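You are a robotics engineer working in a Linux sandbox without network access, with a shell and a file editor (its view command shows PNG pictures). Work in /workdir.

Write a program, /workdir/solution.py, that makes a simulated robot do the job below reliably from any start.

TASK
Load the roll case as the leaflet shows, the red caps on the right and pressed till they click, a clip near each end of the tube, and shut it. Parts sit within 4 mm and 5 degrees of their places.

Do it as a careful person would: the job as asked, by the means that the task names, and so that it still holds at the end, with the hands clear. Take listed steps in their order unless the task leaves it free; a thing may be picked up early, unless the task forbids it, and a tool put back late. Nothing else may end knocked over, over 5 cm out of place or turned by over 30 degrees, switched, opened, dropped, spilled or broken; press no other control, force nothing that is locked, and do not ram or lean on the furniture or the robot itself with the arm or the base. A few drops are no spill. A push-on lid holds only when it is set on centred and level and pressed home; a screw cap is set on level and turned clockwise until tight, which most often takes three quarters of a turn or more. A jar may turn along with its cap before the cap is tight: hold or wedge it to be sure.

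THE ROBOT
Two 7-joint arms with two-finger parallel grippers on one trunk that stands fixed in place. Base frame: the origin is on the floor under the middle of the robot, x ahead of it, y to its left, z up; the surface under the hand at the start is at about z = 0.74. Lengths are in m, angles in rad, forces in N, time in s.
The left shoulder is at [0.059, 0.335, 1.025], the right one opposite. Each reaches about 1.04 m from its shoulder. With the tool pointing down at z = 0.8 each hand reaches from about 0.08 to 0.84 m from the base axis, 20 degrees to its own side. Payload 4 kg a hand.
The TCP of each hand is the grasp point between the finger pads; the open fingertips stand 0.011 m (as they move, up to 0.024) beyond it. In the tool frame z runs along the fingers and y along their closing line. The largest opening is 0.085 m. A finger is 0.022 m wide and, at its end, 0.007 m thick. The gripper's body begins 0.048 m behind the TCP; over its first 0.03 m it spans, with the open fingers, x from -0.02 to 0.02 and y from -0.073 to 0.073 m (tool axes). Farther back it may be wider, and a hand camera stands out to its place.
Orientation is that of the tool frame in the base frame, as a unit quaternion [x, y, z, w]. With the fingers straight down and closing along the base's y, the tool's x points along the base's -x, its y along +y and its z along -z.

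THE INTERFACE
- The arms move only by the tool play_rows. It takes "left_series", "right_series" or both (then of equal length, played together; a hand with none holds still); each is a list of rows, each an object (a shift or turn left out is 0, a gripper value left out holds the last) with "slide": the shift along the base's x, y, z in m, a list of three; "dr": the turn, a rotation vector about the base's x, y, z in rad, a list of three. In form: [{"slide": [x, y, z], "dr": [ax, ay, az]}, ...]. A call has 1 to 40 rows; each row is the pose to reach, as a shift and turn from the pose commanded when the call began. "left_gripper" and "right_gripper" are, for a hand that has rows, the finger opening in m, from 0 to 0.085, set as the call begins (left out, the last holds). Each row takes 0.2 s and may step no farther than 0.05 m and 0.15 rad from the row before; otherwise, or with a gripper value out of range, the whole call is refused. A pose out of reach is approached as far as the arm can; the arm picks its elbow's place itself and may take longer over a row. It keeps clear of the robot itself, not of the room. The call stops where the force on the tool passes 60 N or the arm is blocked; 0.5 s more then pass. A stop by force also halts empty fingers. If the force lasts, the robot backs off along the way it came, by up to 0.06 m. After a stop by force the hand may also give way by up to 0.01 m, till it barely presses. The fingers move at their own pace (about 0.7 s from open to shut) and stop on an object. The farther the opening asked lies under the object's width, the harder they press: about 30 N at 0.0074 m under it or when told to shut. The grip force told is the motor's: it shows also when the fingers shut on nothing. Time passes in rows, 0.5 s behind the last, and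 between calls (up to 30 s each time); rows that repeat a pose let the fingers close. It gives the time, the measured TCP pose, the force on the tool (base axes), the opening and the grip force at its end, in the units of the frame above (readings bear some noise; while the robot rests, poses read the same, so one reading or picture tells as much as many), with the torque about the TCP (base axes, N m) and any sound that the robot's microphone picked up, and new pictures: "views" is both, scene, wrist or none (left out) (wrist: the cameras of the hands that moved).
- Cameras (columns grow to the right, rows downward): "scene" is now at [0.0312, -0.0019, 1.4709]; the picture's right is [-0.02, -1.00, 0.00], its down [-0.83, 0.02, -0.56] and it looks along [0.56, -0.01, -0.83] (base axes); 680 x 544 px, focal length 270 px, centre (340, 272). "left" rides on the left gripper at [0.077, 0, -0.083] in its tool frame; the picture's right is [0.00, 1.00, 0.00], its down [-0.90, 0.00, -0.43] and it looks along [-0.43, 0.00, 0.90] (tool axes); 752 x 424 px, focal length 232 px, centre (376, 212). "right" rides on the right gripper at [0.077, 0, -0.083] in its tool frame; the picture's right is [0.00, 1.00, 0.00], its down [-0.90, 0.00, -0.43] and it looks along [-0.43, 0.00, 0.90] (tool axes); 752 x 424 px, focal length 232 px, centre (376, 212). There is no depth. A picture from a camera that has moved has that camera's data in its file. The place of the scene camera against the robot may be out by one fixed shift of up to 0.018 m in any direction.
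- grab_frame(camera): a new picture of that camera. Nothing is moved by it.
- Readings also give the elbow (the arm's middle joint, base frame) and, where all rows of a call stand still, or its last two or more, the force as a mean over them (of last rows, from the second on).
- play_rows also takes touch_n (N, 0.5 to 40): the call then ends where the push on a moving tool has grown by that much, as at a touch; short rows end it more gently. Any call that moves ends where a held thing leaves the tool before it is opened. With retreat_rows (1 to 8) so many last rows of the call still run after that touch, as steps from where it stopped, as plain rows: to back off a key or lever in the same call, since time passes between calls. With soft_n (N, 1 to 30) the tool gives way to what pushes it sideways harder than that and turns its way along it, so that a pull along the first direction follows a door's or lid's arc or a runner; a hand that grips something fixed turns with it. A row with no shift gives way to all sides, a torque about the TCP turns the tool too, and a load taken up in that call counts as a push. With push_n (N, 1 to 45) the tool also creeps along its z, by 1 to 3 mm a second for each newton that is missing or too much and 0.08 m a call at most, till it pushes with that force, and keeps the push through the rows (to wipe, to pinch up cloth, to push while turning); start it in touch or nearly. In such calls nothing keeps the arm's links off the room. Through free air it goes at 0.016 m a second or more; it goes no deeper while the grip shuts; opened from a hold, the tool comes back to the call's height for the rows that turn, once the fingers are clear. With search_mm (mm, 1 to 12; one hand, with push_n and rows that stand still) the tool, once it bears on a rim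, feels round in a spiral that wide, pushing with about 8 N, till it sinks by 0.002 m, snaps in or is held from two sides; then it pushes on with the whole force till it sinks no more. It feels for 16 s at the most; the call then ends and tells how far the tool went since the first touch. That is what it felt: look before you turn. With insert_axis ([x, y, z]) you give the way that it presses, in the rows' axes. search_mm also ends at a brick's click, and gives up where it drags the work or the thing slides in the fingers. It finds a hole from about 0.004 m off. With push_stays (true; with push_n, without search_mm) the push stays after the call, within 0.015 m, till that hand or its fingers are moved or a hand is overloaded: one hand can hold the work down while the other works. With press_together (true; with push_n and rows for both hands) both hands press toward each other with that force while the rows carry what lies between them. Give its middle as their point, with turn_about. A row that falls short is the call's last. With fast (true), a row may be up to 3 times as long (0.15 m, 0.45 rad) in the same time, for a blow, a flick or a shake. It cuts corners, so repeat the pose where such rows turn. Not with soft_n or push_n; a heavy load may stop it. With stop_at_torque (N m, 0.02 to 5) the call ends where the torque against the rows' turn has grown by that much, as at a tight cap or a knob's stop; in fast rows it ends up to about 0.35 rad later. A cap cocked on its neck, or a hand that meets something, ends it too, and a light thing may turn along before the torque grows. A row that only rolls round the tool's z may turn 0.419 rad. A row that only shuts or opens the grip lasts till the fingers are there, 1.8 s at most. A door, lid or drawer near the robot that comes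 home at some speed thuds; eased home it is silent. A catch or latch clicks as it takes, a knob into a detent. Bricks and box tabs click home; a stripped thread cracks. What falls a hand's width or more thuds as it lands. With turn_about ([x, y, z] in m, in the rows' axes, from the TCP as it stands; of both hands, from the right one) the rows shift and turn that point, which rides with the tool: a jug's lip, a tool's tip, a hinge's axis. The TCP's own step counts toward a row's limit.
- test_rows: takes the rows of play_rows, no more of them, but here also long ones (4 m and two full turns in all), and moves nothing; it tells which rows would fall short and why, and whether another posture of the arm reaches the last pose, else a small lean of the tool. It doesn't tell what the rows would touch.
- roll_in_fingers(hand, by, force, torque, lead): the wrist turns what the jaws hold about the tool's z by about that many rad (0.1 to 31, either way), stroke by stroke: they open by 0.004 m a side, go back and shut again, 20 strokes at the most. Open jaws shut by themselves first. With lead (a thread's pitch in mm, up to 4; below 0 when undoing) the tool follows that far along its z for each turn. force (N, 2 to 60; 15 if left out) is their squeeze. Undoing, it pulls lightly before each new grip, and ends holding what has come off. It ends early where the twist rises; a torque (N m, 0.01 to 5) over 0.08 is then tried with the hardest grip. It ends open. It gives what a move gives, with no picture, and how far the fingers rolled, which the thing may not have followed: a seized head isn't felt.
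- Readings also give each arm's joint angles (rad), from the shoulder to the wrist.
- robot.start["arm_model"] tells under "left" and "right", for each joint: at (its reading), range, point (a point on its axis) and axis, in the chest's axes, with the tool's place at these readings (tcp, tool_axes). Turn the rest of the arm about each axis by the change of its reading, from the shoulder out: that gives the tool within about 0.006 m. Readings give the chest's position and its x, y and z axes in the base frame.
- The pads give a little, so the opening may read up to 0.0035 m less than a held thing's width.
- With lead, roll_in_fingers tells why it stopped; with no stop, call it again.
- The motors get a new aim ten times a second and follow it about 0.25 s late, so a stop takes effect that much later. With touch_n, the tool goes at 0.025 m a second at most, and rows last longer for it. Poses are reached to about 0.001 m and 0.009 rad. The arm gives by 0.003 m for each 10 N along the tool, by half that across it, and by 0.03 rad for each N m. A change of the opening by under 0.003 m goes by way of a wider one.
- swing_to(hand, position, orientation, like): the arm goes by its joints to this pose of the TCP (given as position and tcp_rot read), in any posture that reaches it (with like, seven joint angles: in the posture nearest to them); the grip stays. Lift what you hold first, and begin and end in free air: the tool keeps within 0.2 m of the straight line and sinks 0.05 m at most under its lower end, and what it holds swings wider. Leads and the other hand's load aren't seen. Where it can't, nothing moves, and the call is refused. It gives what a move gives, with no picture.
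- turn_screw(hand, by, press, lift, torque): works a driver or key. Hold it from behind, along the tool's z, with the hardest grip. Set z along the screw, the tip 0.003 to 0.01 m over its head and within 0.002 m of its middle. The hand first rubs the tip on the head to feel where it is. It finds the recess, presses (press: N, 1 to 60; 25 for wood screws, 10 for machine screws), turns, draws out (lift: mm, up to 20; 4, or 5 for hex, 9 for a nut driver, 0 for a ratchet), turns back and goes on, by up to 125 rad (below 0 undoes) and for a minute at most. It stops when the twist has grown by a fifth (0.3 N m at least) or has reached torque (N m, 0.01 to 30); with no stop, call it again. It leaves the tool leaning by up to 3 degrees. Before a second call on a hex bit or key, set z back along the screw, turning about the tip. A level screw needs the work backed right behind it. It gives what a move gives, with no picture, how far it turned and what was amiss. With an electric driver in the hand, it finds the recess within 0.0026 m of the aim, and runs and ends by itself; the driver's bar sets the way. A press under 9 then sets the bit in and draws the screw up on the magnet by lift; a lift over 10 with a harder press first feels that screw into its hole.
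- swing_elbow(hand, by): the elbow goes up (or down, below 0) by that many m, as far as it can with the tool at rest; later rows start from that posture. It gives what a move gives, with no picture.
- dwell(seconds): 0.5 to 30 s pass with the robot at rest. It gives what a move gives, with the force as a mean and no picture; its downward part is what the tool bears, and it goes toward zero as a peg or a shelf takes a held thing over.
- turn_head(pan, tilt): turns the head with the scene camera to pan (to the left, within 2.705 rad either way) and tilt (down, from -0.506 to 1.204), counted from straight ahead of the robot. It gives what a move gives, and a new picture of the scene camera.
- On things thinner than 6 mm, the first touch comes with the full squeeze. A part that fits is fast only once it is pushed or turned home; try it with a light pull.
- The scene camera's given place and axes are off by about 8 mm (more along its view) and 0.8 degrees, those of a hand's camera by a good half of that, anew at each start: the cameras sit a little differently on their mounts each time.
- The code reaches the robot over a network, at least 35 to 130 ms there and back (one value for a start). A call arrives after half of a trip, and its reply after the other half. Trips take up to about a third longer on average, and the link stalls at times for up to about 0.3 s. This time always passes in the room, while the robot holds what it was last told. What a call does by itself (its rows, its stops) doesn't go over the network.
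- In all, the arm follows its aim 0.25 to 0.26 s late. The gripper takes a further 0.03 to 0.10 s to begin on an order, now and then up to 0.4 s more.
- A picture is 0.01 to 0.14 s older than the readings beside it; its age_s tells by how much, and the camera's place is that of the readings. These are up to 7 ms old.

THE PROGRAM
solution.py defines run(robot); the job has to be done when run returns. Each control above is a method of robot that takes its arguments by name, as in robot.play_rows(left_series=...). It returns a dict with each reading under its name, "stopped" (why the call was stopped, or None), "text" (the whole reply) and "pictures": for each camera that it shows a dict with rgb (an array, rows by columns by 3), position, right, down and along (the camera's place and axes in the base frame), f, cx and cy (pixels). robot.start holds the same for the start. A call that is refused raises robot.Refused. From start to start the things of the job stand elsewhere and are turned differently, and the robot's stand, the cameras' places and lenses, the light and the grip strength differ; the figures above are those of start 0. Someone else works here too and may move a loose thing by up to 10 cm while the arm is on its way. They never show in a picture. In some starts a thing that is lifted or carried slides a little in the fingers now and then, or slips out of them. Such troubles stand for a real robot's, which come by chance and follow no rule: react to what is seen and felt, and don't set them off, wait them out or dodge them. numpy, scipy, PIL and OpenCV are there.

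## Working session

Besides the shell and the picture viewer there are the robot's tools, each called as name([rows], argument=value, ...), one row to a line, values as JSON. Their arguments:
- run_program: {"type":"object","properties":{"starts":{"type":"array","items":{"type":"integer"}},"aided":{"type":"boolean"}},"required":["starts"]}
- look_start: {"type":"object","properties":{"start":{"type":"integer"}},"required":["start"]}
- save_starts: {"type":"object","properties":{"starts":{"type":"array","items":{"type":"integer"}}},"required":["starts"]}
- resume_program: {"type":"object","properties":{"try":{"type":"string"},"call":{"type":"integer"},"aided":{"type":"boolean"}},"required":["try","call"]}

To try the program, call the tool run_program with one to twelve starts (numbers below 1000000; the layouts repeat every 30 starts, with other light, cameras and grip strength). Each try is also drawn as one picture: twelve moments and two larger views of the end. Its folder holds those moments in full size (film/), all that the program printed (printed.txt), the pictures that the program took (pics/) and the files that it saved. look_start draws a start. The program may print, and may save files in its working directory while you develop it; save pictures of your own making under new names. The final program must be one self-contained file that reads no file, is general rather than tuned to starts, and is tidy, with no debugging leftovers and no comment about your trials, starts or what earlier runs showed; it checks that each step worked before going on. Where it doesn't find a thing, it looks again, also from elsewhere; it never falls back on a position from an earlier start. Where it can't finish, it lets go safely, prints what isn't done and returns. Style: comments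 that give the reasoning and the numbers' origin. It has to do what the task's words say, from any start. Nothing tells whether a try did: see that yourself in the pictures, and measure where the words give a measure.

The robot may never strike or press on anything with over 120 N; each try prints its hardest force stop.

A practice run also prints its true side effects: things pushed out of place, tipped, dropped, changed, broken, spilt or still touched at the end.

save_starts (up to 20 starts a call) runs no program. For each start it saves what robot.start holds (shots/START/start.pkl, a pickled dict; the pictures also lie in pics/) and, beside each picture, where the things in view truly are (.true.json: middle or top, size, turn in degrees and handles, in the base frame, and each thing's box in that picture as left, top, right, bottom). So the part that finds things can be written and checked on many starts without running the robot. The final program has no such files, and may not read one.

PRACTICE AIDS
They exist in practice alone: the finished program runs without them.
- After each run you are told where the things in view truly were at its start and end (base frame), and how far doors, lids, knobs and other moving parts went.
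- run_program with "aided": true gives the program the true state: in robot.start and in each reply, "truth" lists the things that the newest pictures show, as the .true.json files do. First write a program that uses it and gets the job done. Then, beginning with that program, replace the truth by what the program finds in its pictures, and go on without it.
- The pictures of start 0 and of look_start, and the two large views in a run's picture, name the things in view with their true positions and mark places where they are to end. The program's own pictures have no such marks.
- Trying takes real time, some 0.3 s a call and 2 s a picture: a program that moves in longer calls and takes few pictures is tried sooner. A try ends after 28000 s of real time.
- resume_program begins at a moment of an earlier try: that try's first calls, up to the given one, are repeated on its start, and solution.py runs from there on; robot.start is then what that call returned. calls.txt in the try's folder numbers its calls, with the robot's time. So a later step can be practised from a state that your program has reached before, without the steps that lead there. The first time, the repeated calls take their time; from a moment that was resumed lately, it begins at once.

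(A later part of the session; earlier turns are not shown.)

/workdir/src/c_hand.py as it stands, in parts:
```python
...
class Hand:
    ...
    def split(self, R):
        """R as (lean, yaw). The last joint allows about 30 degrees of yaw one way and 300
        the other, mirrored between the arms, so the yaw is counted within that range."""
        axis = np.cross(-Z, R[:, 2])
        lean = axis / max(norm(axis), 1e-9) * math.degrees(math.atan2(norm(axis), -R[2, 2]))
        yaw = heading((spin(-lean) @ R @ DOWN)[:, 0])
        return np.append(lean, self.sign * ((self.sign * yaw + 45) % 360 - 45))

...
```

run_program(starts=[2,3,4,5,6,7], aided=true)

```text
start 2: the program crashed; ended at 778 s after 607 calls; force stops 0; side effects: wd guide is still touched; picture: runs/023_start2/film.png
truly, at the start (base frame, m): roll case middle [0.443, 0.05, 0.774], turned -92.0 degrees; clear film roll middle [0.417, 0.353, 0.762], turned -91.0 degrees; aluminium foil roll middle [0.416, 0.283, 0.762], turned -91.0 degrees; parchment roll middle [0.418, 0.423, 0.763], turned -91.0 degrees; roll spindle middle [0.443, -0.208, 0.764], turned -86.0 degrees; roll spindle middle [0.446, -0.256, 0.764], turned -86.0 degrees; roll spindle middle [0.449, -0.304, 0.764], turned -86.0 degrees; guide tube middle [0.452, -0.352, 0.764], turned -86.0 degrees; guide clip middle [0.255, 0.126, 0.759], turned -90.0 degrees; guide clip middle [0.255, 0.08, 0.759], turned -90.0 degrees; spindle cap middle [0.274, 0.033, 0.754], turned 47.0 degrees; spindle cap middle [0.238, -0.057, 0.754], turned -148.0 degrees; spindle cap middle [0.217, -0.144, 0.75], turned -145.0 degrees; roll case lid middle [0.602, 0.045, 0.917], turned to 112.0 degrees (shut 0.0, open 112.0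); spindle tray middle [0.448, -0.28, 0.752], turned -86.0 degrees; roll tray middle [0.417, 0.353, 0.745], turned -91.0 degrees
truly, at the end (base frame, m): roll case middle [0.443, 0.05, 0.774], turned -92.0 degrees; clear film roll middle [0.406, 0.054, 0.777], turned -2.0 degrees; aluminium foil roll middle [0.465, 0.053, 0.776], turned -2.0 degrees; parchment roll middle [0.524, 0.05, 0.777], turned -2.0 degrees; roll spindle middle [0.523, 0.048, 0.784], turned 178.0 degrees; roll spindle middle [0.465, 0.05, 0.784], turned 178.0 degrees; roll spindle middle [0.407, 0.052, 0.784], turned 178.0 degrees; guide tube middle [0.329, -0.077, 0.927], turned -2.0 degrees; guide clip middle [0.326, -0.189, 0.926], turned 175.0 degrees; guide clip middle [0.333, 0.036, 0.926], turned 0.0 degrees; spindle cap middle [0.401, -0.121, 0.784], turned -2.0 degrees; spindle cap middle [0.459, -0.123, 0.784], turned 178.0 degrees; spindle cap middle [0.517, -0.125, 0.784], turned 178.0 degrees; fittings tray middle [0.255, 0.03, 0.745], turned -90.0 degrees; roll case lid middle [0.602, 0.045, 0.917], turned to 112.0 degrees (shut 0.0, open 112.0); roll tray middle [0.417, 0.353, 0.745], turned -91.0 degrees
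truly, parts that move: roll case lid turns from 0 (shut) to 112 (open) degrees: 112 at the start, 112 to 112 on the way, 112 at the end
el0.97 s83 q[-1.1, 1.7, -1.2, 2.3, -0.0, 0.5, 2.0] HOLD ide clip [-0.1 -0.4 19.7] t90
   INHAND guide clip [ 0.3 -0.  20.2] [-0.1 -0.4 19.7]
l 773.5 [335. 101. 926.] e[-0.4  0.3  0.2] F[-1.0, -0.4, 0.1] g21.8 el0.96 s85 q[-1.1, 1.7, -1.2, 2.3, -0.0, 0.4, 2.0] HOLD ide clip [ 0.4 -0.5 19.9] t90
l 774.9 [333.  55. 926.] e[-0.2  0.4 -0.2] F[-0.3, -0.2, 1.0] g21.8 el0.94 s89 q[-1.0, 1.8, -1.3, 2.3, -0.0, 0.2, 2.0] HOLD ide clip [ 0.6 -0.6 20.1] t90
l 775.9 [333.  55. 926.] e[-0.2  0.7 -0.2] F[-0.1, 0.2, -1.2] g33.9 el0.94 s88 q[-1.0, 1.8, -1.3, 2.3, -0.0, 0.2, 2.0]
l 777.1 [336. 145. 926.] e[-0.3  0.5 -0.2] F[-0.3, -0.2, -0.4] g33.9 el0.98 s82 q[-1.2, 1.7, -1.2, 2.2, -0.0, 0.6, 2.0]
   test left [244. 105. 927.] row 6, 7, 8, 9, 10, 11, 12, 13, 14, 15, 16, 17, 18 (row 6: joint 4 at its end (1 is at the shoulder); short by 0.004 m and 0.052 rad; anothe
   test left [229. 112. 916.] row 6, 7, 8, 9, 10, 11, 12, 13, 14, 15, 16 (row 6: joint 4 at its end (1 is at the shoulder); short by 0.011 m and 0.157 rad; another postur
   test left [235. 106. 915.] row 7, 8, 9, 10, 11, 12, 13, 14 (row 7: joint 4 at its end (1 is at the shoulder); short by 0.009 m and 0.122 rad; another posture of the ar
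   test left [218. 112. 907.] row 6, 7, 8, 9, 10, 11, 12, 13, 14, 15 (row 6: joint 4 at its end (1 is at the shoulder); short by 0.011 m and 0.122 rad; another posture of
   test left [223. 106. 905.] row 8, 9 (row 8: joint 4 at its end (1 is at the shoulder); short by 0.006 m and 0.052 rad; another posture of the arm reaches the last pose
   test left [205. 113. 900.] row 6, 7, 8, 9, 10, 11 (row 6: joint 4 at its end (1 is at the shoulder); short by 0.005 m and 0.052 rad; another posture of the arm reaches
Traceback (most recent call last):
  File "solution.py", line 728, in run
    Job(robot).run()
    ~~~~~~~~~~~~~~^^
  File "solution.py", line 723, in run
    self.fit_tube()
    ~~~~~~~~~~~~~^^
  File "solution.py", line 673, in fit_tube
    tube = self.sight.held_rod(right, left, tube)
  File "solution.py", line 396, in held_rod
    observer.travel(*observer.choose(ways))
                     ~~~~~~~~~~~~~~~^^^^^^
  File "solution.py", line 256, in choose
    raise Trouble(f"out of the {self.side} hand's reach")
<run_path>.Trouble: out of the left hand's reach

start 3: the program ran to its end; ended at 857 s after 675 calls; force stops 0; side effects: none; picture: runs/023_start3/film.png
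truly, at the start (base frame, m): roll case middle [0.577, -0.114, 0.774], turned -79.0 degrees; clear film roll middle [0.491, 0.2, 0.762], turned -90.0 degrees; aluminium foil roll middle [0.492, 0.13, 0.762], turned -90.0 degrees; parchment roll middle [0.49, 0.27, 0.763], turned -90.0 degrees; roll spindle middle [0.545, -0.37, 0.764], turned -96.0 degrees; roll spindle middle [0.54, -0.417, 0.764], turned -96.0 degrees; roll spindle middle [0.535, -0.465, 0.764], turned -96.0 degrees; guide tube middle [0.53, -0.513, 0.764], turned -96.0 degrees; guide clip middle [0.304, 0.012, 0.755], turned 101.0 degrees; guide clip middle [0.368, -0.062, 0.759], turned -90.0 degrees; spindle cap middle [0.368, -0.112, 0.754], turned 90.0 degrees; spindle cap middle [0.356, -0.201, 0.754], turned 96.0 degrees; spindle cap middle [0.322, -0.28, 0.75], turned -88.0 degrees; spindle tray middle [0.538, -0.441, 0.752], turned -96.0 degrees; roll case lid middle [0.733, -0.084, 0.917], turned to 112.0 degrees (shut 0.0, open 112.0); roll tray middle [0.491, 0.2, 0.745], turned -90.0 degrees
truly, at the end (base frame, m): roll case middle [0.577, -0.114, 0.774], turned -79.0 degrees; clear film roll middle [0.54, -0.119, 0.777], turned 11.0 degrees; aluminium foil roll middle [0.598, -0.106, 0.777], turned 11.0 degrees; parchment roll middle [0.655, -0.095, 0.777], turned 11.0 degrees; roll spindle middle [0.655, -0.098, 0.784], turned -169.0 degrees; roll spindle middle [0.597, -0.109, 0.784], turned -169.0 degrees; roll spindle middle [0.54, -0.12, 0.784], turned -169.0 degrees; guide tube middle [0.49, -0.131, 0.792], turned 11.0 degrees; guide clip middle [0.468, -0.02, 0.791], turned 11.0 degrees; spindle cap middle [0.572, -0.29, 0.784], turned 11.0 degrees; spindle cap middle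 [0.63, -0.279, 0.784], turned 11.0 degrees; spindle cap middle [0.688, -0.267, 0.784], turned 11.0 degrees; spindle tray middle [0.538, -0.437, 0.752], turned -97.0 degrees; red tea towel middle [0.408, -0.852, 0.758]
truly, parts that move: roll case lid turns from 0 (shut) to 112 (open) degrees: 112 at the start, -0 to 112 on the way, -0 at the end
 el1.32 s40 q[-0.1, 0.8, -1.0, 1.6, 0.7, 1.1, -2.4]
r 817.3 [ 518. -125.  966.] e[-2.9 -2.  -1.2] F[-1.0, -0.3, -0.2] g85.1 el1.34 s42 q[-0.1, 0.8, -1.1, 1.4, 0.6, 1.4, -2.3]
   AT parchment roll [[80.2, 3.8, 37.0]]
   AT aluminium foil roll [[21.2, 4.0, 37.0]]
   AT clear film roll [[-37.3, 2.2, 37.0]]
   AT roll spindle [[79.6, 0.8, 44.0], [20.6, 1.1, 44.0], [-37.5, 1.2, 44.0]]
   AT spindle cap [[-38.5, -171.8, 44.0], [21.7, -171.3, 44.0], [79.8, -171.4, 44.0]]
   AT guide tube [[-88.6, -0.1, 52.0]]
   AT guide clip [[-89.0, -112.1, 51.0], [-89.1, 113.1, 51.0]]
r 820.0 [ 469. -323. 1009.] e[-4.4 -0.  -1.2] F[0.3, -0.4, 0.1] g85.1 el1.38 s42 q[-0.8, 0.6, -1.3, 1.6, 0.6, 1.4, -1.8]
r 822.0 [ 410. -560. 1061.] e[-2.5 -1.8 -1.2] F[-0.4, 0.1, -0.8] g85.1 el1.34 s56 q[-1.4, 0.7, -1.6, 1.5, 0.7, 1.6, -1.0]
r 822.9 [ 400. -600. 1070.] e[-1.6 -0.2 -0.3] F[1.6, 0.0, -0.4] g85.1 el1.34 s58 q[-1.4, 0.7, -1.5, 1.4, 0.7, 1.7, -0.9]
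LID left 120 171.97185447559798
l 824.3 [ 400.  600. 1070.] e[ 0.5 -0.8 -0.1] F[-0.3, -0.5, 0.4] g45.1 el1.40 s34 q[-1.4, 0.5, -1.1, 1.4, 0.5, 1.5, 1.0]
l 826.1 [ 521.  373. 1070.] e[ 5.2  2.4 -1. ] F[0.7, 0.6, -0.7] g45.1 el1.41 s29 q[-0.9, 0.4, -1.1, 1.5, 0.5, 1.2, 0.7]
   ELBOW left 29 45 head pan, tilt: [-0.241, 0.988] [ 4.   2.8 -0.3]
l 830.0 [ 642.  146. 1069.] e[-1.   0.7 -1.2] F[0.2, -0.3, 0.6] g45.1 el1.35 s45 q[-0.1, 0.7, -1.2, 1.3, 1.0, 1.3, 0.3]
l 831.2 [ 703.   33. 1069.] e[-0.3  2.2 -0.9] F[0.2, -0.3, -1.3] g45.1 el1.31 s46 q[0.2, 0.9, -1.0, 0.9, 1.2, 1.4, 0.4]
l 835.0 [ 734.   39. 1018.] e[ 0.4 -0.5  0.6] F[-0.3, 0.4, -0.2] g45.1 el1.27 s49 q[0.2, 0.9, -1.0, 0.9, 1.3, 1.3, 0.4]
l 839.5 [ 547.    2. 1010.] e[-1.4 -0.1  5.2] F[-4.3, 2.6, 7.3] g46.0 el1.36 s35 q[0.3, 0.7, -1.0, 1.6, 1.3, 1.3, -0.3]
l 842.9 [455. -16. 883.] e[-3.1 -0.5 -0.6] F[-3.7, -1.8, -0.5] g49.9 el1.31 s35 q[0.6, 0.8, -0.8, 1.9, 1.6, 1.4, -0.9]
l 847.5 [417. -23. 851.] e[-0.7  0.1 -0.2] F[-0.5, -0.9, -0.4] g45.5 el1.28 s37 q[0.7, 0.9, -0.8, 1.9, 1.6, 1.4, -1.1] heard: click
l 849.5 [413. 143. 967.] e[-0.1 -1.2  0.8] F[0.4, 0.1, -0.7] g45.5 el1.42 s24 q[-0.1, 0.4, -1.2, 2.2, 1.2, 1.0, -0.5]
   ELBOW left 24 44 head pan, tilt: [-0.241, 0.988] [ 0.1 -1.4  0.7]
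l 853.1 [ 406.  392. 1023.] e[3.9 2.8 1.6] F[-0.4, -0.3, -0.1] g45.5 el1.25 s87 q[-1.1, 1.0, -2.2, 2.0, 1.1, 1.7, 0.3]
   ELBOW left 87 46 head pan, tilt: [-0.241, 0.988] [3.5 3.  1.6]
l 856.6 [ 400.  600. 1070.] e[ 0.1 -1.2  1. ] F[-0.5, 0.1, 0.6] g45.5 el1.32 s65 q[-1.4, 0.8, -1.6, 1.4, 0.8, 1.7, 1.3]

start 4: the program ran to its end; ended at 827 s after 664 calls; force stops 0; side effects: none; picture: runs/023_start4/film.png
truly, at the start (base frame, m): roll case middle [0.515, -0.098, 0.774], turned -93.0 degrees; clear film roll middle [0.445, 0.24, 0.762], turned -86.0 degrees; aluminium foil roll middle [0.45, 0.171, 0.762], turned -86.0 degrees; parchment roll middle [0.44, 0.31, 0.763], turned -86.0 degrees; roll spindle middle [0.45, -0.318, 0.764], turned -90.0 degrees; roll spindle middle [0.45, -0.366, 0.764], turned -90.0 degrees; roll spindle middle [0.45, -0.414, 0.764], turned -90.0 degrees; guide tube middle [0.45, -0.462, 0.764], turned -90.0 degrees; guide clip middle [0.267, 0.09, 0.755], turned -179.0 degrees; guide clip middle [0.323, -0.041, 0.759], turned 108.0 degrees; spindle cap middle [0.321, -0.085, 0.754], turned 128.0 degrees; spindle cap middle [0.29, -0.156, 0.754], turned 18.0 degrees; spindle cap middle [0.29, -0.232, 0.75], turned 79.0 degrees; spindle tray middle [0.45, -0.39, 0.752], turned -90.0 degrees; roll case lid middle [0.673, -0.105, 0.917], turned to 112.0 degrees (shut 0.0, open 112.0); roll tray middle [0.445, 0.24, 0.745], turned -86.0 degrees
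truly, at the end (base frame, m): roll case middle [0.515, -0.098, 0.774], turned -93.0 degrees; clear film roll middle [0.479, -0.094, 0.777], turned -3.0 degrees; aluminium foil roll middle [0.535, -0.097, 0.777], turned -3.0 degrees; parchment roll middle [0.594, -0.098, 0.777], turned -3.0 degrees; roll spindle middle [0.594, -0.101, 0.784], turned 177.0 degrees; roll spindle middle [0.536, -0.098, 0.784], turned 177.0 degrees; roll spindle middle [0.478, -0.095, 0.784], turned 177.0 degrees; guide tube middle [0.426, -0.093, 0.792], turned -3.0 degrees; guide clip middle [0.431, 0.02, 0.791], turned 177.0 degrees; spindle cap middle [0.469, -0.268, 0.784], turned 177.0 degrees; spindle cap middle [0.528, -0.271, 0.784], turned -3.0 degrees; spindle cap middle [0.585, -0.273, 0.784], turned -3.0 degrees; red tea towel middle [0.358, -0.802, 0.758]; spindle tray middle [0.45, -0.387, 0.752], turned -90.0 degrees; blue dish cloth middle [0.59, -0.797, 0.759]
truly, parts that move: roll case lid turns from 0 (shut) to 112 (open) degrees: 112 at the start, -0 to 112 on the way, -0 at the end
6 [455. -95. 966.] e[-0.5 -2.8 -1.9] F[0.0, -0.1, -0.5] g85.4 el1.35 s42 q[-0.1, 0.7, -1.2, 1.6, 0.7, 1.3, -2.7]
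   AT parchment roll [[78.9, 4.1, 37.0]]
   AT aluminium foil roll [[19.9, 2.0, 37.0]]
   AT clear film roll [[-36.2, 2.1, 37.0]]
   AT roll spindle [[79.0, 1.1, 44.0], [21.0, 1.1, 44.0], [-37.1, 1.1, 44.0]]
   AT spindle cap [[-37.0, -172.2, 44.0], [22.0, -172.1, 44.0], [79.1, -171.1, 44.0]]
   AT guide tube [[-89.1, 0.3, 52.0]]
   AT guide clip [[-89.2, -112.8, 51.0], [-90.1, 113.4, 51.0]]
r 788.5 [ 432. -305. 1009.] e[-3.5 -4.3 -2.9] F[0.1, 0.2, 0.5] g85.4 el1.37 s46 q[-0.9, 0.6, -1.5, 1.8, 0.6, 1.4, -2.1]
r 791.0 [ 405. -558. 1061.] e[-0.7 -1.2 -3.1] F[1.0, 0.5, -0.3] g85.4 el1.31 s70 q[-1.4, 0.9, -1.8, 1.5, 0.9, 1.7, -1.2]
r 792.5 [ 400. -600. 1070.] e[-2.1 -2.8 -1.8] F[0.3, -0.6, 0.6] g85.4 el1.29 s74 q[-1.4, 0.9, -1.8, 1.4, 0.9, 1.8, -1.0]
   ELBOW right 74 45 head pan, tilt: [-0.15, 1.037] [-1.9 -2.7 -1.6]
LID right 90 144.00672557009648
r 795.3 [ 400. -600. 1070.] e[-2.  -2.8 -1.7] F[0.9, -0.5, 0.6] g45.2 el1.37 s45 q[-1.4, 0.6, -1.3, 1.4, 0.6, 1.6, -0.8]
r 797.8 [ 474. -441. 1070.] e[-1.5 -2.8 -1.6] F[0.2, -0.2, -0.9] g45.2 el1.38 s45 q[-1.2, 0.6, -1.5, 1.6, 0.6, 1.4, -0.6]
r 799.5 [ 548. -281. 1069.] e[ 1.4 -0.8 -3.8] F[-0.3, 0.2, -0.6] g45.2 el1.37 s48 q[-0.7, 0.6, -1.5, 1.6, 0.9, 1.3, -0.4]
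r 801.3 [ 622. -122. 1069.] e[-0.3 -1.2 -1.7] F[-0.3, 0.2, -0.3] g45.2 el1.34 s52 q[-0.2, 0.8, -1.3, 1.3, 1.1, 1.4, -0.0]
r 802.8 [ 671.  -16. 1069.] e[-0.3 -0.7 -3.2] F[-0.3, -0.5, -0.7] g45.2 el1.30 s56 q[0.1, 0.9, -1.2, 1.1, 1.3, 1.4, 0.4]
r 806.5 [ 703.  -18. 1018.] e[-0.6 -0.6 -4.5] F[-0.1, 0.3, -0.3] g45.2 el1.27 s56 q[0.1, 1.0, -1.2, 1.1, 1.4, 1.3, 0.4]
r 811.8 [ 513.   -8. 1010.] e[-0.   0.3 -0.7] F[-1.5, 1.0, -1.0] g45.6 el1.35 s44 q[0.2, 0.7, -1.2, 1.7, 1.4, 1.3, -0.3]
r 815.1 [419.  -3. 883.] e[-0.8 -2.2 -1.8] F[-0.2, -0.7, -1.6] g45.6 el1.30 s43 q[0.5, 0.9, -1.0, 2.1, 1.7, 1.4, -1.0]
r 819.7 [381.  -1. 851.] e[-0.7 -0.9 -1.3] F[-0.3, -0.4, 0.2] g45.6 el1.28 s43 q[0.7, 0.9, -1.0, 2.2, 1.7, 1.5, -1.2] heard: click
r 821.6 [ 386. -172.  970.] e[-1.8  1.  -0.7] F[0.9, -0.4, -0.7] g45.6 el1.38 s43 q[-0.4, 0.6, -1.7, 2.3, 1.3, 1.2, -0.5]
r 823.4 [ 394. -429. 1030.] e[ 0.8 -3.1  0.6] F[-0.5, 0.4, 0.8] g45.6 el1.22 s98 q[-1.2, 1.1, -2.2, 1.9, 1.1, 1.8, 0.6]
   ELBOW right 98 44 head pan, tilt: [-0.15, 1.037] [ 0.8 -3.3  0.1]
r 827.0 [ 400. -600. 1070.] e[-1.1 -0.6  4. ] F[0.6, 0.3, 0.0] g45.6 el1.34 s57 q[-1.4, 0.7, -1.5, 1.4, 0.7, 1.7, 1.5]

start 5: the program ran to its end; ended at 883 s after 678 calls; force stops 0; side effects: none; picture: runs/023_start5/film.png
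truly, at the start (base frame, m): roll case middle [0.508, -0.021, 0.774], turned -105.0 degrees; clear film roll middle [0.439, 0.298, 0.762], turned -93.0 degrees; aluminium foil roll middle [0.435, 0.228, 0.762], turned -93.0 degrees; parchment roll middle [0.443, 0.368, 0.763], turned -93.0 degrees; roll spindle middle [0.455, -0.268, 0.764], turned -89.0 degrees; roll spindle middle [0.456, -0.316, 0.764], turned -89.0 degrees; roll spindle middle [0.456, -0.364, 0.764], turned -89.0 degrees; guide tube middle [0.457, -0.412, 0.764], turned -89.0 degrees; guide clip middle [0.306, 0.113, 0.759], turned -90.0 degrees; guide clip middle [0.306, 0.067, 0.759], turned -90.0 degrees; spindle cap middle [0.306, 0.017, 0.754], turned 90.0 degrees; spindle cap middle [0.328, -0.059, 0.754], turned -171.0 degrees; spindle cap middle [0.322, -0.168, 0.75], turned 16.0 degrees; roll case lid middle [0.661, -0.063, 0.917], turned to 112.0 degrees (shut 0.0, open 112.0); spindle tray middle [0.456, -0.339, 0.752], turned -89.0 degrees; fittings tray middle [0.306, 0.017, 0.745], turned -90.0 degrees
truly, at the end (base frame, m): roll case middle [0.508, -0.021, 0.774], turned -105.0 degrees; clear film roll middle [0.473, -0.007, 0.777], turned -15.0 degrees; aluminium foil roll middle [0.53, -0.022, 0.777], turned -15.0 degrees; parchment roll middle [0.586, -0.036, 0.776], turned -15.0 degrees; roll spindle middle [0.584, -0.041, 0.784], turned 165.0 degrees; roll spindle middle [0.529, -0.025, 0.784], turned 165.0 degrees; roll spindle middle [0.473, -0.01, 0.784], turned 165.0 degrees; guide tube middle [0.422, 0.003, 0.792], turned -15.0 degrees; guide clip middle [0.452, 0.112, 0.791], turned -15.0 degrees; spindle cap middle [0.427, -0.177, 0.784], turned -15.0 degrees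; spindle cap middle [0.483, -0.192, 0.784], turned 165.0 degrees; spindle cap middle [0.539, -0.208, 0.784], turned -15.0 degrees; red tea towel middle [0.358, -0.752, 0.758]; blue dish cloth middle [0.59, -0.747, 0.759]; spindle tray middle [0.456, -0.34, 0.752], turned -89.0 degrees; roll tray middle [0.439, 0.298, 0.745], turned -93.0 degrees
truly, parts that move: roll case lid turns from 0 (shut) to 112 (open) degrees: 112 at the start, -0 to 112 on the way, -0 at the end
archment roll [[79.2, 5.7, 36.0]]
   AT aluminium foil roll [[21.5, 4.7, 37.0]]
   AT clear film roll [[-37.4, 4.5, 37.0]]
   AT roll spindle [[78.6, 0.4, 44.0], [21.3, 1.6, 44.0], [-36.7, 1.6, 44.0]]
   AT spindle cap [[-36.9, -171.4, 44.0], [21.1, -171.4, 44.0], [79.3, -172.3, 44.0]]
   AT guide tube [[-89.3, 0.9, 52.0]]
   AT guide clip [[-89.1, -111.9, 51.0], [-88.5, 114.0, 51.0]]
r 839.2 [ 432. -218. 1003.] e[2.1 1.  2.3] F[1.2, 0.9, -1.3] g84.9 el1.40 s-31 q[1.2, 0.4, 1.3, 1.7, -0.4, 1.3, -1.3]
r 841.0 [ 411. -473. 1048.] e[-0.3 -0.9  0.9] F[0.4, 0.2, -0.1] g84.9 el1.42 s-22 q[0.5, 0.3, 1.2, 1.7, -0.3, 1.4, -0.3]
r 842.4 [ 400. -600. 1070.] e[-1.   0.   1.6] F[-0.2, -0.1, -0.3] g84.9 el1.41 s-28 q[0.0, 0.4, 1.1, 1.4, -0.4, 1.5, 0.2]
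   SWING right [ 0.035  0.415  1.086  1.449 -0.368  1.494  0.173]
r 848.8 [ 400. -600. 1070.] e[0.2 0.2 0.2] F[0.8, 0.0, -0.1] g84.9 el1.40 s34 q[-1.4, 0.5, -1.1, 1.4, 0.5, 1.5, 1.0]
LID right -30 110.93948215747389
r 850.0 [ 400. -600. 1070.] e[0.  0.1 0.2] F[-0.3, 1.3, -0.6] g44.9 el1.40 s34 q[-1.4, 0.5, -1.1, 1.4, 0.5, 1.5, 1.0]
r 852.6 [ 514. -364. 1070.] e[ 2.  -1.  -0.2] F[-1.3, -0.2, -0.7] g44.9 el1.42 s26 q[-0.9, 0.4, -1.2, 1.6, 0.5, 1.2, 0.7]
   ELBOW right 26 45 head pan, tilt: [-0.089, 1.021] [ 2.1 -1.2 -0.4]
r 856.0 [ 627. -128. 1069.] e[-1.1  2.1 -0. ] F[-0.3, 0.7, -0.3] g44.9 el1.35 s45 q[-0.1, 0.7, -1.2, 1.3, 1.1, 1.4, 0.2]
r 857.6 [ 646.  -89. 1069.] e[ 1.1  2.1 -0. ] F[0.8, -0.4, 0.9] g44.9 el1.34 s44 q[0.1, 0.7, -1.1, 1.2, 1.2, 1.4, 0.2]
r 860.6 [ 677.  -97. 1018.] e[ 0.7 -0.1 -0.4] F[-0.1, 0.3, -0.1] g44.9 el1.32 s45 q[0.0, 0.8, -1.1, 1.3, 1.3, 1.3, 0.2]
r 865.2 [ 494.  -48. 1010.] e[-0.2 -0.5  0. ] F[-0.4, 1.2, -0.7] g44.9 el1.38 s35 q[0.2, 0.6, -1.1, 1.8, 1.3, 1.4, -0.4]
r 868.5 [403. -24. 883.] e[0.3 0.2 0.9] F[-0.9, -0.5, -1.3] g45.3 el1.32 s37 q[0.6, 0.8, -0.9, 2.0, 1.5, 1.4, -1.1]
r 873.1 [366. -14. 851.] e[0.  1.  0.9] F[0.4, 0.2, 0.6] g45.1 el1.29 s38 q[0.8, 0.9, -0.9, 2.0, 1.5, 1.5, -1.2] heard: click
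r 875.3 [ 376. -181.  970.] e[-1.1 -1.3  0.2] F[0.2, -0.1, -0.2] g45.1 el1.44 s13 q[-0.2, 0.2, -1.3, 2.3, 1.0, 0.9, -0.4]
   ELBOW right 13 45 head pan, tilt: [-0.089, 1.021] [-0.6 -1.4 -0.5]
r 879.1 [ 390. -433. 1030.] e[ 1.1 -0.8 -2. ] F[0.1, 0.1, 0.2] g45.1 el1.21 s102 q[-1.1, 1.1, -2.3, 2.0, 1.1, 1.9, 0.3]
   ELBOW right 102 47 head pan, tilt: [-0.089, 1.021] [ 1.6 -0.8 -1.7]
r 882.9 [ 400. -600. 1070.] e[ 1.1  0.7 -2.2] F[0.6, 0.9, 0.3] g45.1 el1.33 s63 q[-1.4, 0.8, -1.6, 1.4, 0.8, 1.7, 1.3]

start 6: the program crashed; ended at 712 s after 577 calls; force stops 0; side effects: wd guide is still touched; picture: runs/023_start6/film.png
truly, at the start (base frame, m): roll case middle [0.534, -0.045, 0.774], turned -94.0 degrees; clear film roll middle [0.5, 0.25, 0.762], turned -90.0 degrees; aluminium foil roll middle [0.5, 0.18, 0.762], turned -90.0 degrees; parchment roll middle [0.5, 0.32, 0.763], turned -90.0 degrees; roll spindle middle [0.523, -0.319, 0.764], turned -101.0 degrees; roll spindle middle [0.513, -0.366, 0.764], turned -101.0 degrees; roll spindle middle [0.504, -0.414, 0.764], turned -101.0 degrees; guide tube middle [0.495, -0.461, 0.764], turned -101.0 degrees; guide clip middle [0.344, 0.106, 0.755], turned 6.0 degrees; guide clip middle [0.344, -0.028, 0.759], turned -86.0 degrees; spindle cap middle [0.347, -0.078, 0.754], turned 94.0 degrees; spindle cap middle [0.35, -0.126, 0.754], turned 94.0 degrees; spindle cap middle [0.334, -0.179, 0.754], turned 168.0 degrees; spindle tray middle [0.509, -0.39, 0.752], turned -101.0 degrees; roll case lid middle [0.692, -0.055, 0.917], turned to 112.0 degrees (shut 0.0, open 112.0); roll tray middle [0.5, 0.25, 0.745], turned -90.0 degrees
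truly, at the end (base frame, m): roll case middle [0.534, -0.045, 0.774], turned -94.0 degrees; clear film roll middle [0.496, -0.039, 0.777], turned -4.0 degrees; aluminium foil roll middle [0.555, -0.043, 0.777], turned -4.0 degrees; parchment roll middle [0.614, -0.049, 0.777], turned -4.0 degrees; roll spindle middle [0.613, -0.049, 0.784], turned 176.0 degrees; roll spindle middle [0.555, -0.045, 0.784], turned 176.0 degrees; roll spindle middle [0.497, -0.042, 0.784], turned 176.0 degrees; guide tube middle [0.404, -0.338, 0.926], turned -4.0 degrees; guide clip middle [0.396, -0.449, 0.926], turned 176.0 degrees; guide clip middle [0.412, -0.056, 0.755], turned -134.0 degrees; spindle cap middle [0.486, -0.214, 0.784], turned 176.0 degrees; spindle cap middle [0.544, -0.218, 0.784], turned -4.0 degrees; spindle cap middle [0.602, -0.222, 0.784], turned 176.0 degrees; spindle tray middle [0.509, -0.39, 0.752], turned -101.0 degrees; fittings tray middle [0.346, -0.083, 0.745], turned -103.0 degrees; roll case lid middle [0.692, -0.055, 0.917], turned to 112.0 degrees (shut 0.0, open 112.0)
truly, parts that move: roll case lid turns from 0 (shut) to 112 (open) degrees: 112 at the start, 112 to 112 on the way, 112 at the end
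0.1 -0.1] F[0.0, -0.8, 1.3] g84.6 el1.35 s39 q[-0.2, 0.7, -1.1, 1.8, 0.7, 1.1, 0.9]
l 691.0 [432.  -6. 865.] e[ 1.8 -0.4 -0.6] F[0.3, 0.4, -0.2] g84.6 el1.30 s41 q[0.2, 0.9, -1.0, 1.5, 0.8, 1.1, 0.8]
l 692.2 [432. -86. 865.] e[0.7 0.  0.1] F[0.0, -0.4, -0.6] g84.6 el1.28 s42 q[0.4, 0.9, -0.9, 1.3, 0.8, 1.2, 0.7]
   TROUBLE out of the left hand's reach
l 694.8 [424.  86. 965.] e[ 0.3 -1.8  1.1] F[0.5, 0.7, 0.2] g84.6 el1.37 s38 q[-0.1, 0.6, -1.1, 1.6, 0.6, 1.3, 0.9]
l 696.6 [ 412.  343. 1018.] e[ 0.8 -0.2  1.2] F[-0.8, 0.5, -0.6] g84.6 el1.40 s38 q[-1.0, 0.5, -1.5, 1.8, 0.5, 1.3, 1.6]
l 698.5 [ 400.  600. 1070.] e[ 1.4 -0.5  0.1] F[0.2, 0.3, -0.1] g84.6 el1.35 s53 q[-1.4, 0.7, -1.5, 1.4, 0.7, 1.6, 2.1]
l 699.2 [ 400.  600. 1070.] e[ 1.7 -1.4  0.1] F[0.4, -0.2, -0.1] g84.6 el1.35 s54 q[-1.4, 0.7, -1.5, 1.4, 0.7, 1.6, 2.1]
FIT guide clip [412. -56. 755.]
l 701.2 [413. 358. 988.] e[ 0.1 -0.7  0.7] F[0.1, -0.4, -0.7] g84.6 el1.39 s39 q[-1.0, 0.5, -1.4, 1.8, 0.6, 1.3, 1.5]
l 703.8 [426. 115. 906.] e[0.3 1.4 1.4] F[-0.9, 0.6, -1.1] g84.6 el1.35 s38 q[-0.2, 0.7, -1.1, 1.8, 0.7, 1.1, 0.9]
l 705.1 [432.  -6. 865.] e[-0.6  0.6 -0.5] F[-0.2, 0.1, -1.0] g84.6 el1.30 s41 q[0.2, 0.9, -1.0, 1.6, 0.8, 1.1, 0.7]
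l 706.3 [432. -86. 865.] e[-0.1  0.5 -0.4] F[0.4, 0.4, 0.1] g84.6 el1.28 s41 q[0.4, 0.9, -0.9, 1.3, 0.8, 1.2, 0.7]
   TROUBLE out of the left hand's reach
l 708.9 [424.  86. 965.] e[ 1.7  0.2 -0.9] F[-0.1, -0.1, 0.5] g84.6 el1.36 s38 q[-0.1, 0.6, -1.1, 1.6, 0.6, 1.3, 0.9]
l 710.6 [ 412.  343. 1018.] e[-0.4 -0.6  0.3] F[-0.6, -0.2, -0.4] g84.6 el1.40 s37 q[-1.0, 0.5, -1.5, 1.8, 0.5, 1.3, 1.6]
l 712.4 [ 400.  600. 1070.] e[ 0.2 -1.  -1.3] F[0.8, 0.0, 0.3] g84.6 el1.35 s54 q[-1.4, 0.7, -1.5, 1.4, 0.7, 1.6, 2.1]
Traceback (most recent call last):
  File "solution.py", line 728, in run
    Job(robot).run()
    ~~~~~~~~~~~~~~^^
  File "solution.py", line 723, in run
    self.fit_tube()
    ~~~~~~~~~~~~~^^
  File "solution.py", line 654, in fit_tube
    clip = self.pick_fitting(left, CLIP, 0)
  File "solution.py", line 493, in pick_fitting
    return self.attempt(self.pick_fitting1, hand, kind, lean)
           ~~~~~~~~~~~~^^^^^^^^^^^^^^^^^^^^^^^^^^^^^^^^^^^^^^
  File "solution.py", line 502, in attempt
    raise Trouble('gave up')
<run_path>.Trouble: gave up

start 7: the program ran to its end; ended at 843 s after 635 calls; force stops 0; side effects: none; picture: runs/023_start7/film.png
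truly, at the start (base frame, m): roll case middle [0.49, -0.129, 0.774], turned -91.0 degrees; clear film roll middle [0.481, 0.203, 0.762], turned -86.0 degrees; aluminium foil roll middle [0.485, 0.133, 0.762], turned -86.0 degrees; parchment roll middle [0.477, 0.273, 0.763], turned -86.0 degrees; roll spindle middle [0.476, -0.37, 0.764], turned -87.0 degrees; roll spindle middle [0.478, -0.418, 0.764], turned -87.0 degrees; roll spindle middle [0.481, -0.466, 0.764], turned -87.0 degrees; guide tube middle [0.484, -0.514, 0.764], turned -87.0 degrees; guide clip middle [0.282, 0.049, 0.755], turned 111.0 degrees; guide clip middle [0.293, -0.041, 0.759], turned -114.0 degrees; spindle cap middle [0.305, -0.12, 0.754], turned 90.0 degrees; spindle cap middle [0.305, -0.168, 0.754], turned 90.0 degrees; spindle cap middle [0.289, -0.287, 0.75], turned 141.0 degrees; roll case lid middle [0.649, -0.131, 0.917], turned to 112.0 degrees (shut 0.0, open 112.0); spindle tray middle [0.48, -0.441, 0.752], turned -87.0 degrees; roll tray middle [0.481, 0.203, 0.745], turned -86.0 degrees
truly, at the end (base frame, m): roll case middle [0.49, -0.129, 0.774], turned -91.0 degrees; clear film roll middle [0.454, -0.125, 0.777], turned -1.0 degrees; aluminium foil roll middle [0.512, -0.126, 0.777], turned -1.0 degrees; parchment roll middle [0.57, -0.129, 0.776], turned -1.0 degrees; roll spindle middle [0.569, -0.129, 0.784], turned 179.0 degrees; roll spindle middle [0.511, -0.128, 0.784], turned 179.0 degrees; roll spindle middle [0.453, -0.128, 0.784], turned 179.0 degrees; guide tube middle [0.401, -0.127, 0.792], turned -1.0 degrees; guide clip middle [0.402, -0.015, 0.791], turned 179.0 degrees; spindle cap middle [0.451, -0.301, 0.784], turned -1.0 degrees; spindle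 cap middle [0.509, -0.301, 0.784], turned -1.0 degrees; spindle cap middle [0.567, -0.302, 0.784], turned 179.0 degrees; spindle tray middle [0.479, -0.435, 0.752], turned -88.0 degrees; red tea towel middle [0.358, -0.852, 0.758]; blue dish cloth middle [0.59, -0.848, 0.759]
truly, parts that move: roll case lid turns from 0 (shut) to 112 (open) degrees: 112 at the start, -0 to 112 on the way, -0 at the end
.6, -0.9, 1.9, 0.5, 1.0, -2.6]
   ELBOW right 28 44 head pan, tilt: [-0.208, 1.033] [-0.1 -0.3 -0.3]
r 802.0 [ 430. -128.  966.] e[-0.7 -1.  -0.9] F[0.2, 0.1, 0.0] g84.8 el1.36 s42 q[-0.3, 0.7, -1.2, 1.7, 0.6, 1.3, -2.7]
   AT parchment roll [[80.0, 1.4, 36.0]]
   AT aluminium foil roll [[21.9, 3.4, 37.0]]
   AT clear film roll [[-36.1, 3.4, 37.0]]
   AT roll spindle [[79.0, 1.4, 44.0], [21.0, 1.4, 44.0], [-37.0, 0.4, 44.0]]
   AT spindle cap [[-36.0, -172.7, 44.0], [22.0, -171.6, 44.0], [80.0, -171.6, 44.0]]
   AT guide tube [[-89.0, 0.4, 52.0]]
   AT guide clip [[-88.0, -112.6, 51.0], [-90.0, 112.4, 51.0]]
r 804.9 [ 416. -343. 1013.] e[-1.5 -0.6 -0.7] F[0.0, 0.2, -0.8] g84.8 el1.36 s51 q[-1.0, 0.7, -1.6, 1.8, 0.7, 1.4, -2.0]
r 806.7 [ 400. -600. 1070.] e[-1.3 -0.6 -0.5] F[0.0, 0.5, -0.3] g84.8 el1.28 s78 q[-1.4, 0.9, -1.8, 1.4, 0.9, 1.9, -1.1]
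   ELBOW right 78 45 head pan, tilt: [-0.208, 1.033] [-0.8 -0.2  0.1]
LID left 90 150.28722206556495
l 809.5 [ 400.  600. 1070.] e[ 0.1 -0.2  0.1] F[0.8, -0.4, -0.4] g44.8 el1.39 s35 q[-1.4, 0.5, -1.1, 1.4, 0.5, 1.5, 1.0]
l 812.1 [ 491.  359. 1070.] e[ 0.2  0.4 -0.5] F[-0.1, 0.2, 0.7] g44.8 el1.42 s28 q[-1.0, 0.4, -1.3, 1.6, 0.4, 1.2, 0.8]
   ELBOW left 28 42 head pan, tilt: [-0.208, 1.033] [ 0.4  0.5 -1.6]
l 815.4 [ 582.  119. 1069.] e[-0.3  1.5  0.3] F[0.6, -0.6, -0.2] g44.8 el1.37 s42 q[-0.2, 0.6, -1.2, 1.4, 0.9, 1.3, 0.3]
l 816.8 [ 643.  -42. 1069.] e[ 0.1 -0.3  0.3] F[0.7, -0.8, -0.6] g44.8 el1.32 s46 q[0.3, 0.8, -1.0, 1.0, 1.2, 1.4, 0.4]
l 819.8 [ 675.  -42. 1018.] e[-0.4  0.5  1.9] F[0.2, -0.8, -0.7] g44.8 el1.29 s48 q[0.3, 0.9, -1.0, 1.0, 1.2, 1.3, 0.4]
l 824.5 [ 485.  -39. 1010.] e[-1.5  0.2  5.5] F[-3.5, 1.3, 8.5] g45.7 el1.37 s33 q[0.4, 0.6, -1.0, 1.7, 1.3, 1.2, -0.2]
l 827.9 [390. -37. 883.] e[ 0.5  0.1 -0.8] F[-0.9, -1.1, -1.6] g46.1 el1.33 s34 q[0.7, 0.8, -0.9, 2.0, 1.6, 1.3, -0.9]
l 832.5 [352. -37. 851.] e[ 0.4 -0.   0.6] F[-0.3, -1.1, -0.6] g45.7 el1.30 s35 q[0.8, 0.9, -0.8, 2.1, 1.6, 1.4, -1.1] heard: click
l 835.4 [365. 133. 967.] e[ 1.   1.6 -1. ] F[-0.1, 0.0, 0.4] g45.7 el1.44 s13 q[-0.2, 0.2, -1.3, 2.3, 1.1, 0.8, -0.3]
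   ELBOW left 13 44 head pan, tilt: [-0.208, 1.033] [ 0.3  0.7 -1.7]
l 839.2 [ 384.  388. 1023.] e[-0.8 -0.1  0.7] F[0.0, -0.2, -1.1] g45.7 el1.21 s101 q[-1.1, 1.1, -2.3, 2.1, 1.1, 1.8, 0.4]
   ELBOW left 101 44 head pan, tilt: [-0.208, 1.033] [-0.9 -0.1  0.7]
l 843.3 [ 400.  600. 1070.] e[-1.3 -1.6  1.7] F[-0.9, 0.1, 0.1] g45.7 el1.33 s61 q[-1.4, 0.8, -1.6, 1.4, 0.8, 1.7, 1.6]
```

```bash
cd /workdir; dev/brief.sh 023 150 | grep -v "test left"; for s in 2 3 4 5 6 7; do echo == $s; grep INHAND runs/023_start$s/printed.txt | python -c "
import sys,re,numpy as np
for l in sys.stdin:
    a=[np.array(x.split(),float) for x in re.findall(r'\[([^\]]*)\]',l)]
    if np.abs(a[0]-a[1]).max()>2.2: print(l.rstrip())
"; done; grep -n "FIT guide" -B3 -A3 runs/023_start6/printed.txt | cut -c1-150 | head -40
```

```text
== /workdir/runs/023_start2
    raise Trouble(f"out of the {self.side} hand's reach")
<run_path>.Trouble: out of the left hand's reach
== /workdir/runs/023_start3
   SWING right [ 0.059  0.44   1.141  1.45  -0.401  1.503 -2.066]
   MOVED LATE spindle cap [20. 22.  0.]
   TROUBLE moved
   SWING left [-0.384  1.175 -2.265  2.121 -2.012 -2.051  3.063]
LID left 120 171.97185447559798
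l 847.5 [417. -23. 851.] e[-0.7  0.1 -0.2] F[-0.5, -0.9, -0.4] g45.5 el1.28 s37 q[0.7, 0.9, -0.8, 1.9, 1.6, 1.4, -1.1] heard: click
== /workdir/runs/023_start4
   SWING right [ 0.056  0.452  1.159  1.445 -0.415  1.511 -2.049]
   CASE MOVED [-1.  0.  0.]
   CASE MOVED [1. 0. 0.]
   SWING left [ 1.627 -0.731  1.543  1.445  0.73   1.684  2.065]
LID right 90 144.00672557009648
r 819.7 [381.  -1. 851.] e[-0.7 -0.9 -1.3] F[-0.3, -0.4, 0.2] g45.6 el1.28 s43 q[0.7, 0.9, -1.0, 2.2, 1.7, 1.5, -1.2] heard: click
== /workdir/runs/023_start5
   MOVED LATE spindle cap [-33.  -5.   0.]
   TROUBLE moved
   SWING right [ 0.035  0.415  1.086  1.449 -0.368  1.494  0.173]
LID right -30 110.93948215747389
r 873.1 [366. -14. 851.] e[0.  1.  0.9] F[0.4, 0.2, 0.6] g45.1 el1.29 s38 q[0.8, 0.9, -0.9, 2.0, 1.5, 1.5, -1.2] heard: click
== /workdir/runs/023_start6
   TROUBLE out of the left hand's reach
   TROUBLE out of the left hand's reach
   TROUBLE out of the left hand's reach
    raise Trouble('gave up')
<run_path>.Trouble: gave up
== /workdir/runs/023_start7
   SWING right [-0.014  0.387  0.995  1.447 -0.326  1.482 -2.136]
   SWING left [ 1.627 -0.77   1.492  1.456  0.766  1.705  1.988]
LID left 90 150.28722206556495
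l 832.5 [352. -37. 851.] e[ 0.4 -0.   0.6] F[-0.3, -1.1, -0.6] g45.7 el1.30 s35 q[0.8, 0.9, -0.8, 2.1, 1.6, 1.4, -1.1] heard: click
== 2
== 3
   INHAND roll spindle [147.1   0.   13.9] [146.9  -0.   19.6] [ 1.    -0.     0.031]
== 4
== 5
== 6
== 7
   INHAND roll spindle [148.6   0.   15.4] [147.9  -0.   27. ] [ 0.997 -0.     0.081]
423-   ELBOW right 26 45 head pan, tilt: [-0.143, 0.984] [-0.1  0.1  0.4]
424-r 614.7 [ 403. -337.  941.] e[ 0.2 -0.2  0.6] F[-1.1, 0.4, 0.7] g13.6 el1.40 s31 q[-0.9, 0.5, -1.2, 2.0, 0.5, 1.1, 0.9] HOLD ide tube [ 0.4  0.5 1
425-l 616.8 [ 400.  600. 1070.] e[-1.3  0.  -0.5] F[-0.2, 0.0, -0.1] g85.1 el1.32 s65 q[-1.4, 0.8, -1.7, 1.4, 0.8, 1.7, 1.6]
426:FIT guide clip [344. 106. 755.]
427-l 618.8 [380. 358. 958.] e[-2.5  1.5 -0.4] F[-0.3, 0.4, -0.1] g85.1 el1.35 s53 q[-1.1, 0.7, -1.7, 2.0, 0.8, 1.3, 1.1]
428-l 620.5 [364. 156. 865.] e[-1.1  0.7 -0.9] F[0.2, -0.9, -0.8] g85.1 el1.33 s47 q[-0.3, 0.8, -1.3, 2.1, 0.9, 1.0, 0.6]
429-l 621.5 [364.  76. 865.] e[-1.   0.  -1.7] F[0.4, -0.2, -0.3] g85.1 el1.32 s47 q[-0.0, 0.8, -1.2, 1.9, 0.9, 1.1, 0.6]
--
461-   ELBOW right 22 44 head pan, tilt: [-0.143, 0.984] [ 0.1 -0.6  1.3]
462-r 668.8 [ 403. -337.  941.] e[ 0.5 -0.8  1.6] F[0.8, -0.3, -0.8] g13.6 el1.39 s33 q[-0.9, 0.5, -1.3, 2.0, 0.6, 1.1, -2.2] HOLD ide tube [ 0.7 -0.3
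463-l 670.1 [ 400.  600. 1070.] e[ 0.3 -0.7  1.9] F[-0.1, 0.3, -1.1] g84.6 el1.37 s44 q[-1.4, 0.6, -1.3, 1.4, 0.6, 1.6, 1.8]
464:FIT guide clip [412. -56. 755.]
465-l 672.1 [413. 358. 988.] e[ 0.4 -0.8 -0.1] F[0.2, -0.9, -0.6] g84.6 el1.40 s34 q[-1.0, 0.5, -1.3, 1.8, 0.5, 1.2, 1.3]
466-l 674.6 [426. 115. 906.] e[ 0.1  1.4 -0.8] F[-0.3, -0.7, 0.0] g84.6 el1.35 s38 q[-0.2, 0.7, -1.1, 1.8, 0.7, 1.1, 0.8]
467-l 676.6 [432.  -6. 865.] e[ 0.7  0.6 -0.4] F[-0.2, 0.3, 0.2] g84.6 el1.31 s41 q[0.2, 0.9, -1.0, 1.6, 0.8, 1.1, 0.8]
--
471-l 682.1 [ 412.  343. 1018.] e[-0.6 -1.4  0.6] F[0.2, 0.2, 0.0] g84.6 el1.39 s38 q[-1.0, 0.5, -1.5, 1.8, 0.5, 1.3, 1.5]
472-l 683.9 [ 400.  600. 1070.] e[-0.2 -0.8 -0.7] F[-0.2, -0.4, 0.5] g84.6 el1.35 s55 q[-1.4, 0.7, -1.5, 1.4, 0.7, 1.7, 2.1]
473-l 685.4 [ 400.  600. 1070.] e[ 0.3 -0.8 -0.8] F[0.5, -0.4, 0.9] g84.6 el1.35 s55 q[-1.4, 0.7, -1.5, 1.4, 0.7, 1.6, 2.1]
474:FIT guide clip [412. -56. 755.]
475-l 687.4 [413. 358. 988.] e[ 0.3 -0.  -0.8] F[0.3, -0.3, 0.1] g84.6 el1.38 s40 q[-1.0, 0.6, -1.4, 1.8, 0.6, 1.3, 1.5]
476-l 689.9 [426. 115. 906.] e[ 1.1  0.1 -0.1] F[0.0, -0.8, 1.3] g84.6 el1.35 s39 q[-0.2, 0.7, -1.1, 1.8, 0.7, 1.1, 0.9]
477-l 691.0 [432.  -6. 865.] e[ 1.8 -0.4 -0.6] F[0.3, 0.4, -0.2] g84.6 el1.30 s41 q[0.2, 0.9, -1.0, 1.5, 0.8, 1.1, 0.8]
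--
481-l 696.6 [ 412.  343. 1018.] e[ 0.8 -0.2  1.2] F[-0.8, 0.5, -0.6] g84.6 el1.40 s38 q[-1.0, 0.5, -1.5, 1.8, 0.5, 1.3, 1.6]
482-l 698.5 [ 400.  600. 1070.] e[ 1.4 -0.5  0.1] F[0.2, 0.3, -0.1] g84.6 el1.35 s53 q[-1.4, 0.7, -1.5, 1.4, 0.7, 1.6, 2.1]
483-l 699.2 [ 400.  600. 1070.] e[ 1.7 -1.4  0.1] F[0.4, -0.2, -0.1] g84.6 el1.35 s54 q[-1.4, 0.7, -1.5, 1.4, 0.7, 1.6, 2.1]
484:FIT guide clip [412. -56. 755.]
485-l 701.2 [413. 358. 988.] e[ 0.1 -0.7  0.7] F[0.1, -0.4, -0.7] g84.6 el1.39 s39 q[-1.0, 0.5, -1.4, 1.8, 0.6, 1.3, 1.5]
486-l 703.8 [426. 115. 906.] e[0.3 1.4 1.4] F[-0.9, 0.6, -1.1] g84.6 el1.35 s38 q[-0.2, 0.7, -1.1, 1.8, 0.7, 1.1, 0.9]
487-l 705.1 [432.  -6. 865.] e[-0.6  0.6 -0.5] F[-0.2, 0.1, -1.0] g84.6 el1.30 s41 q[0.2, 0.9, -1.0, 1.6, 0.8, 1.1, 0.7]
```

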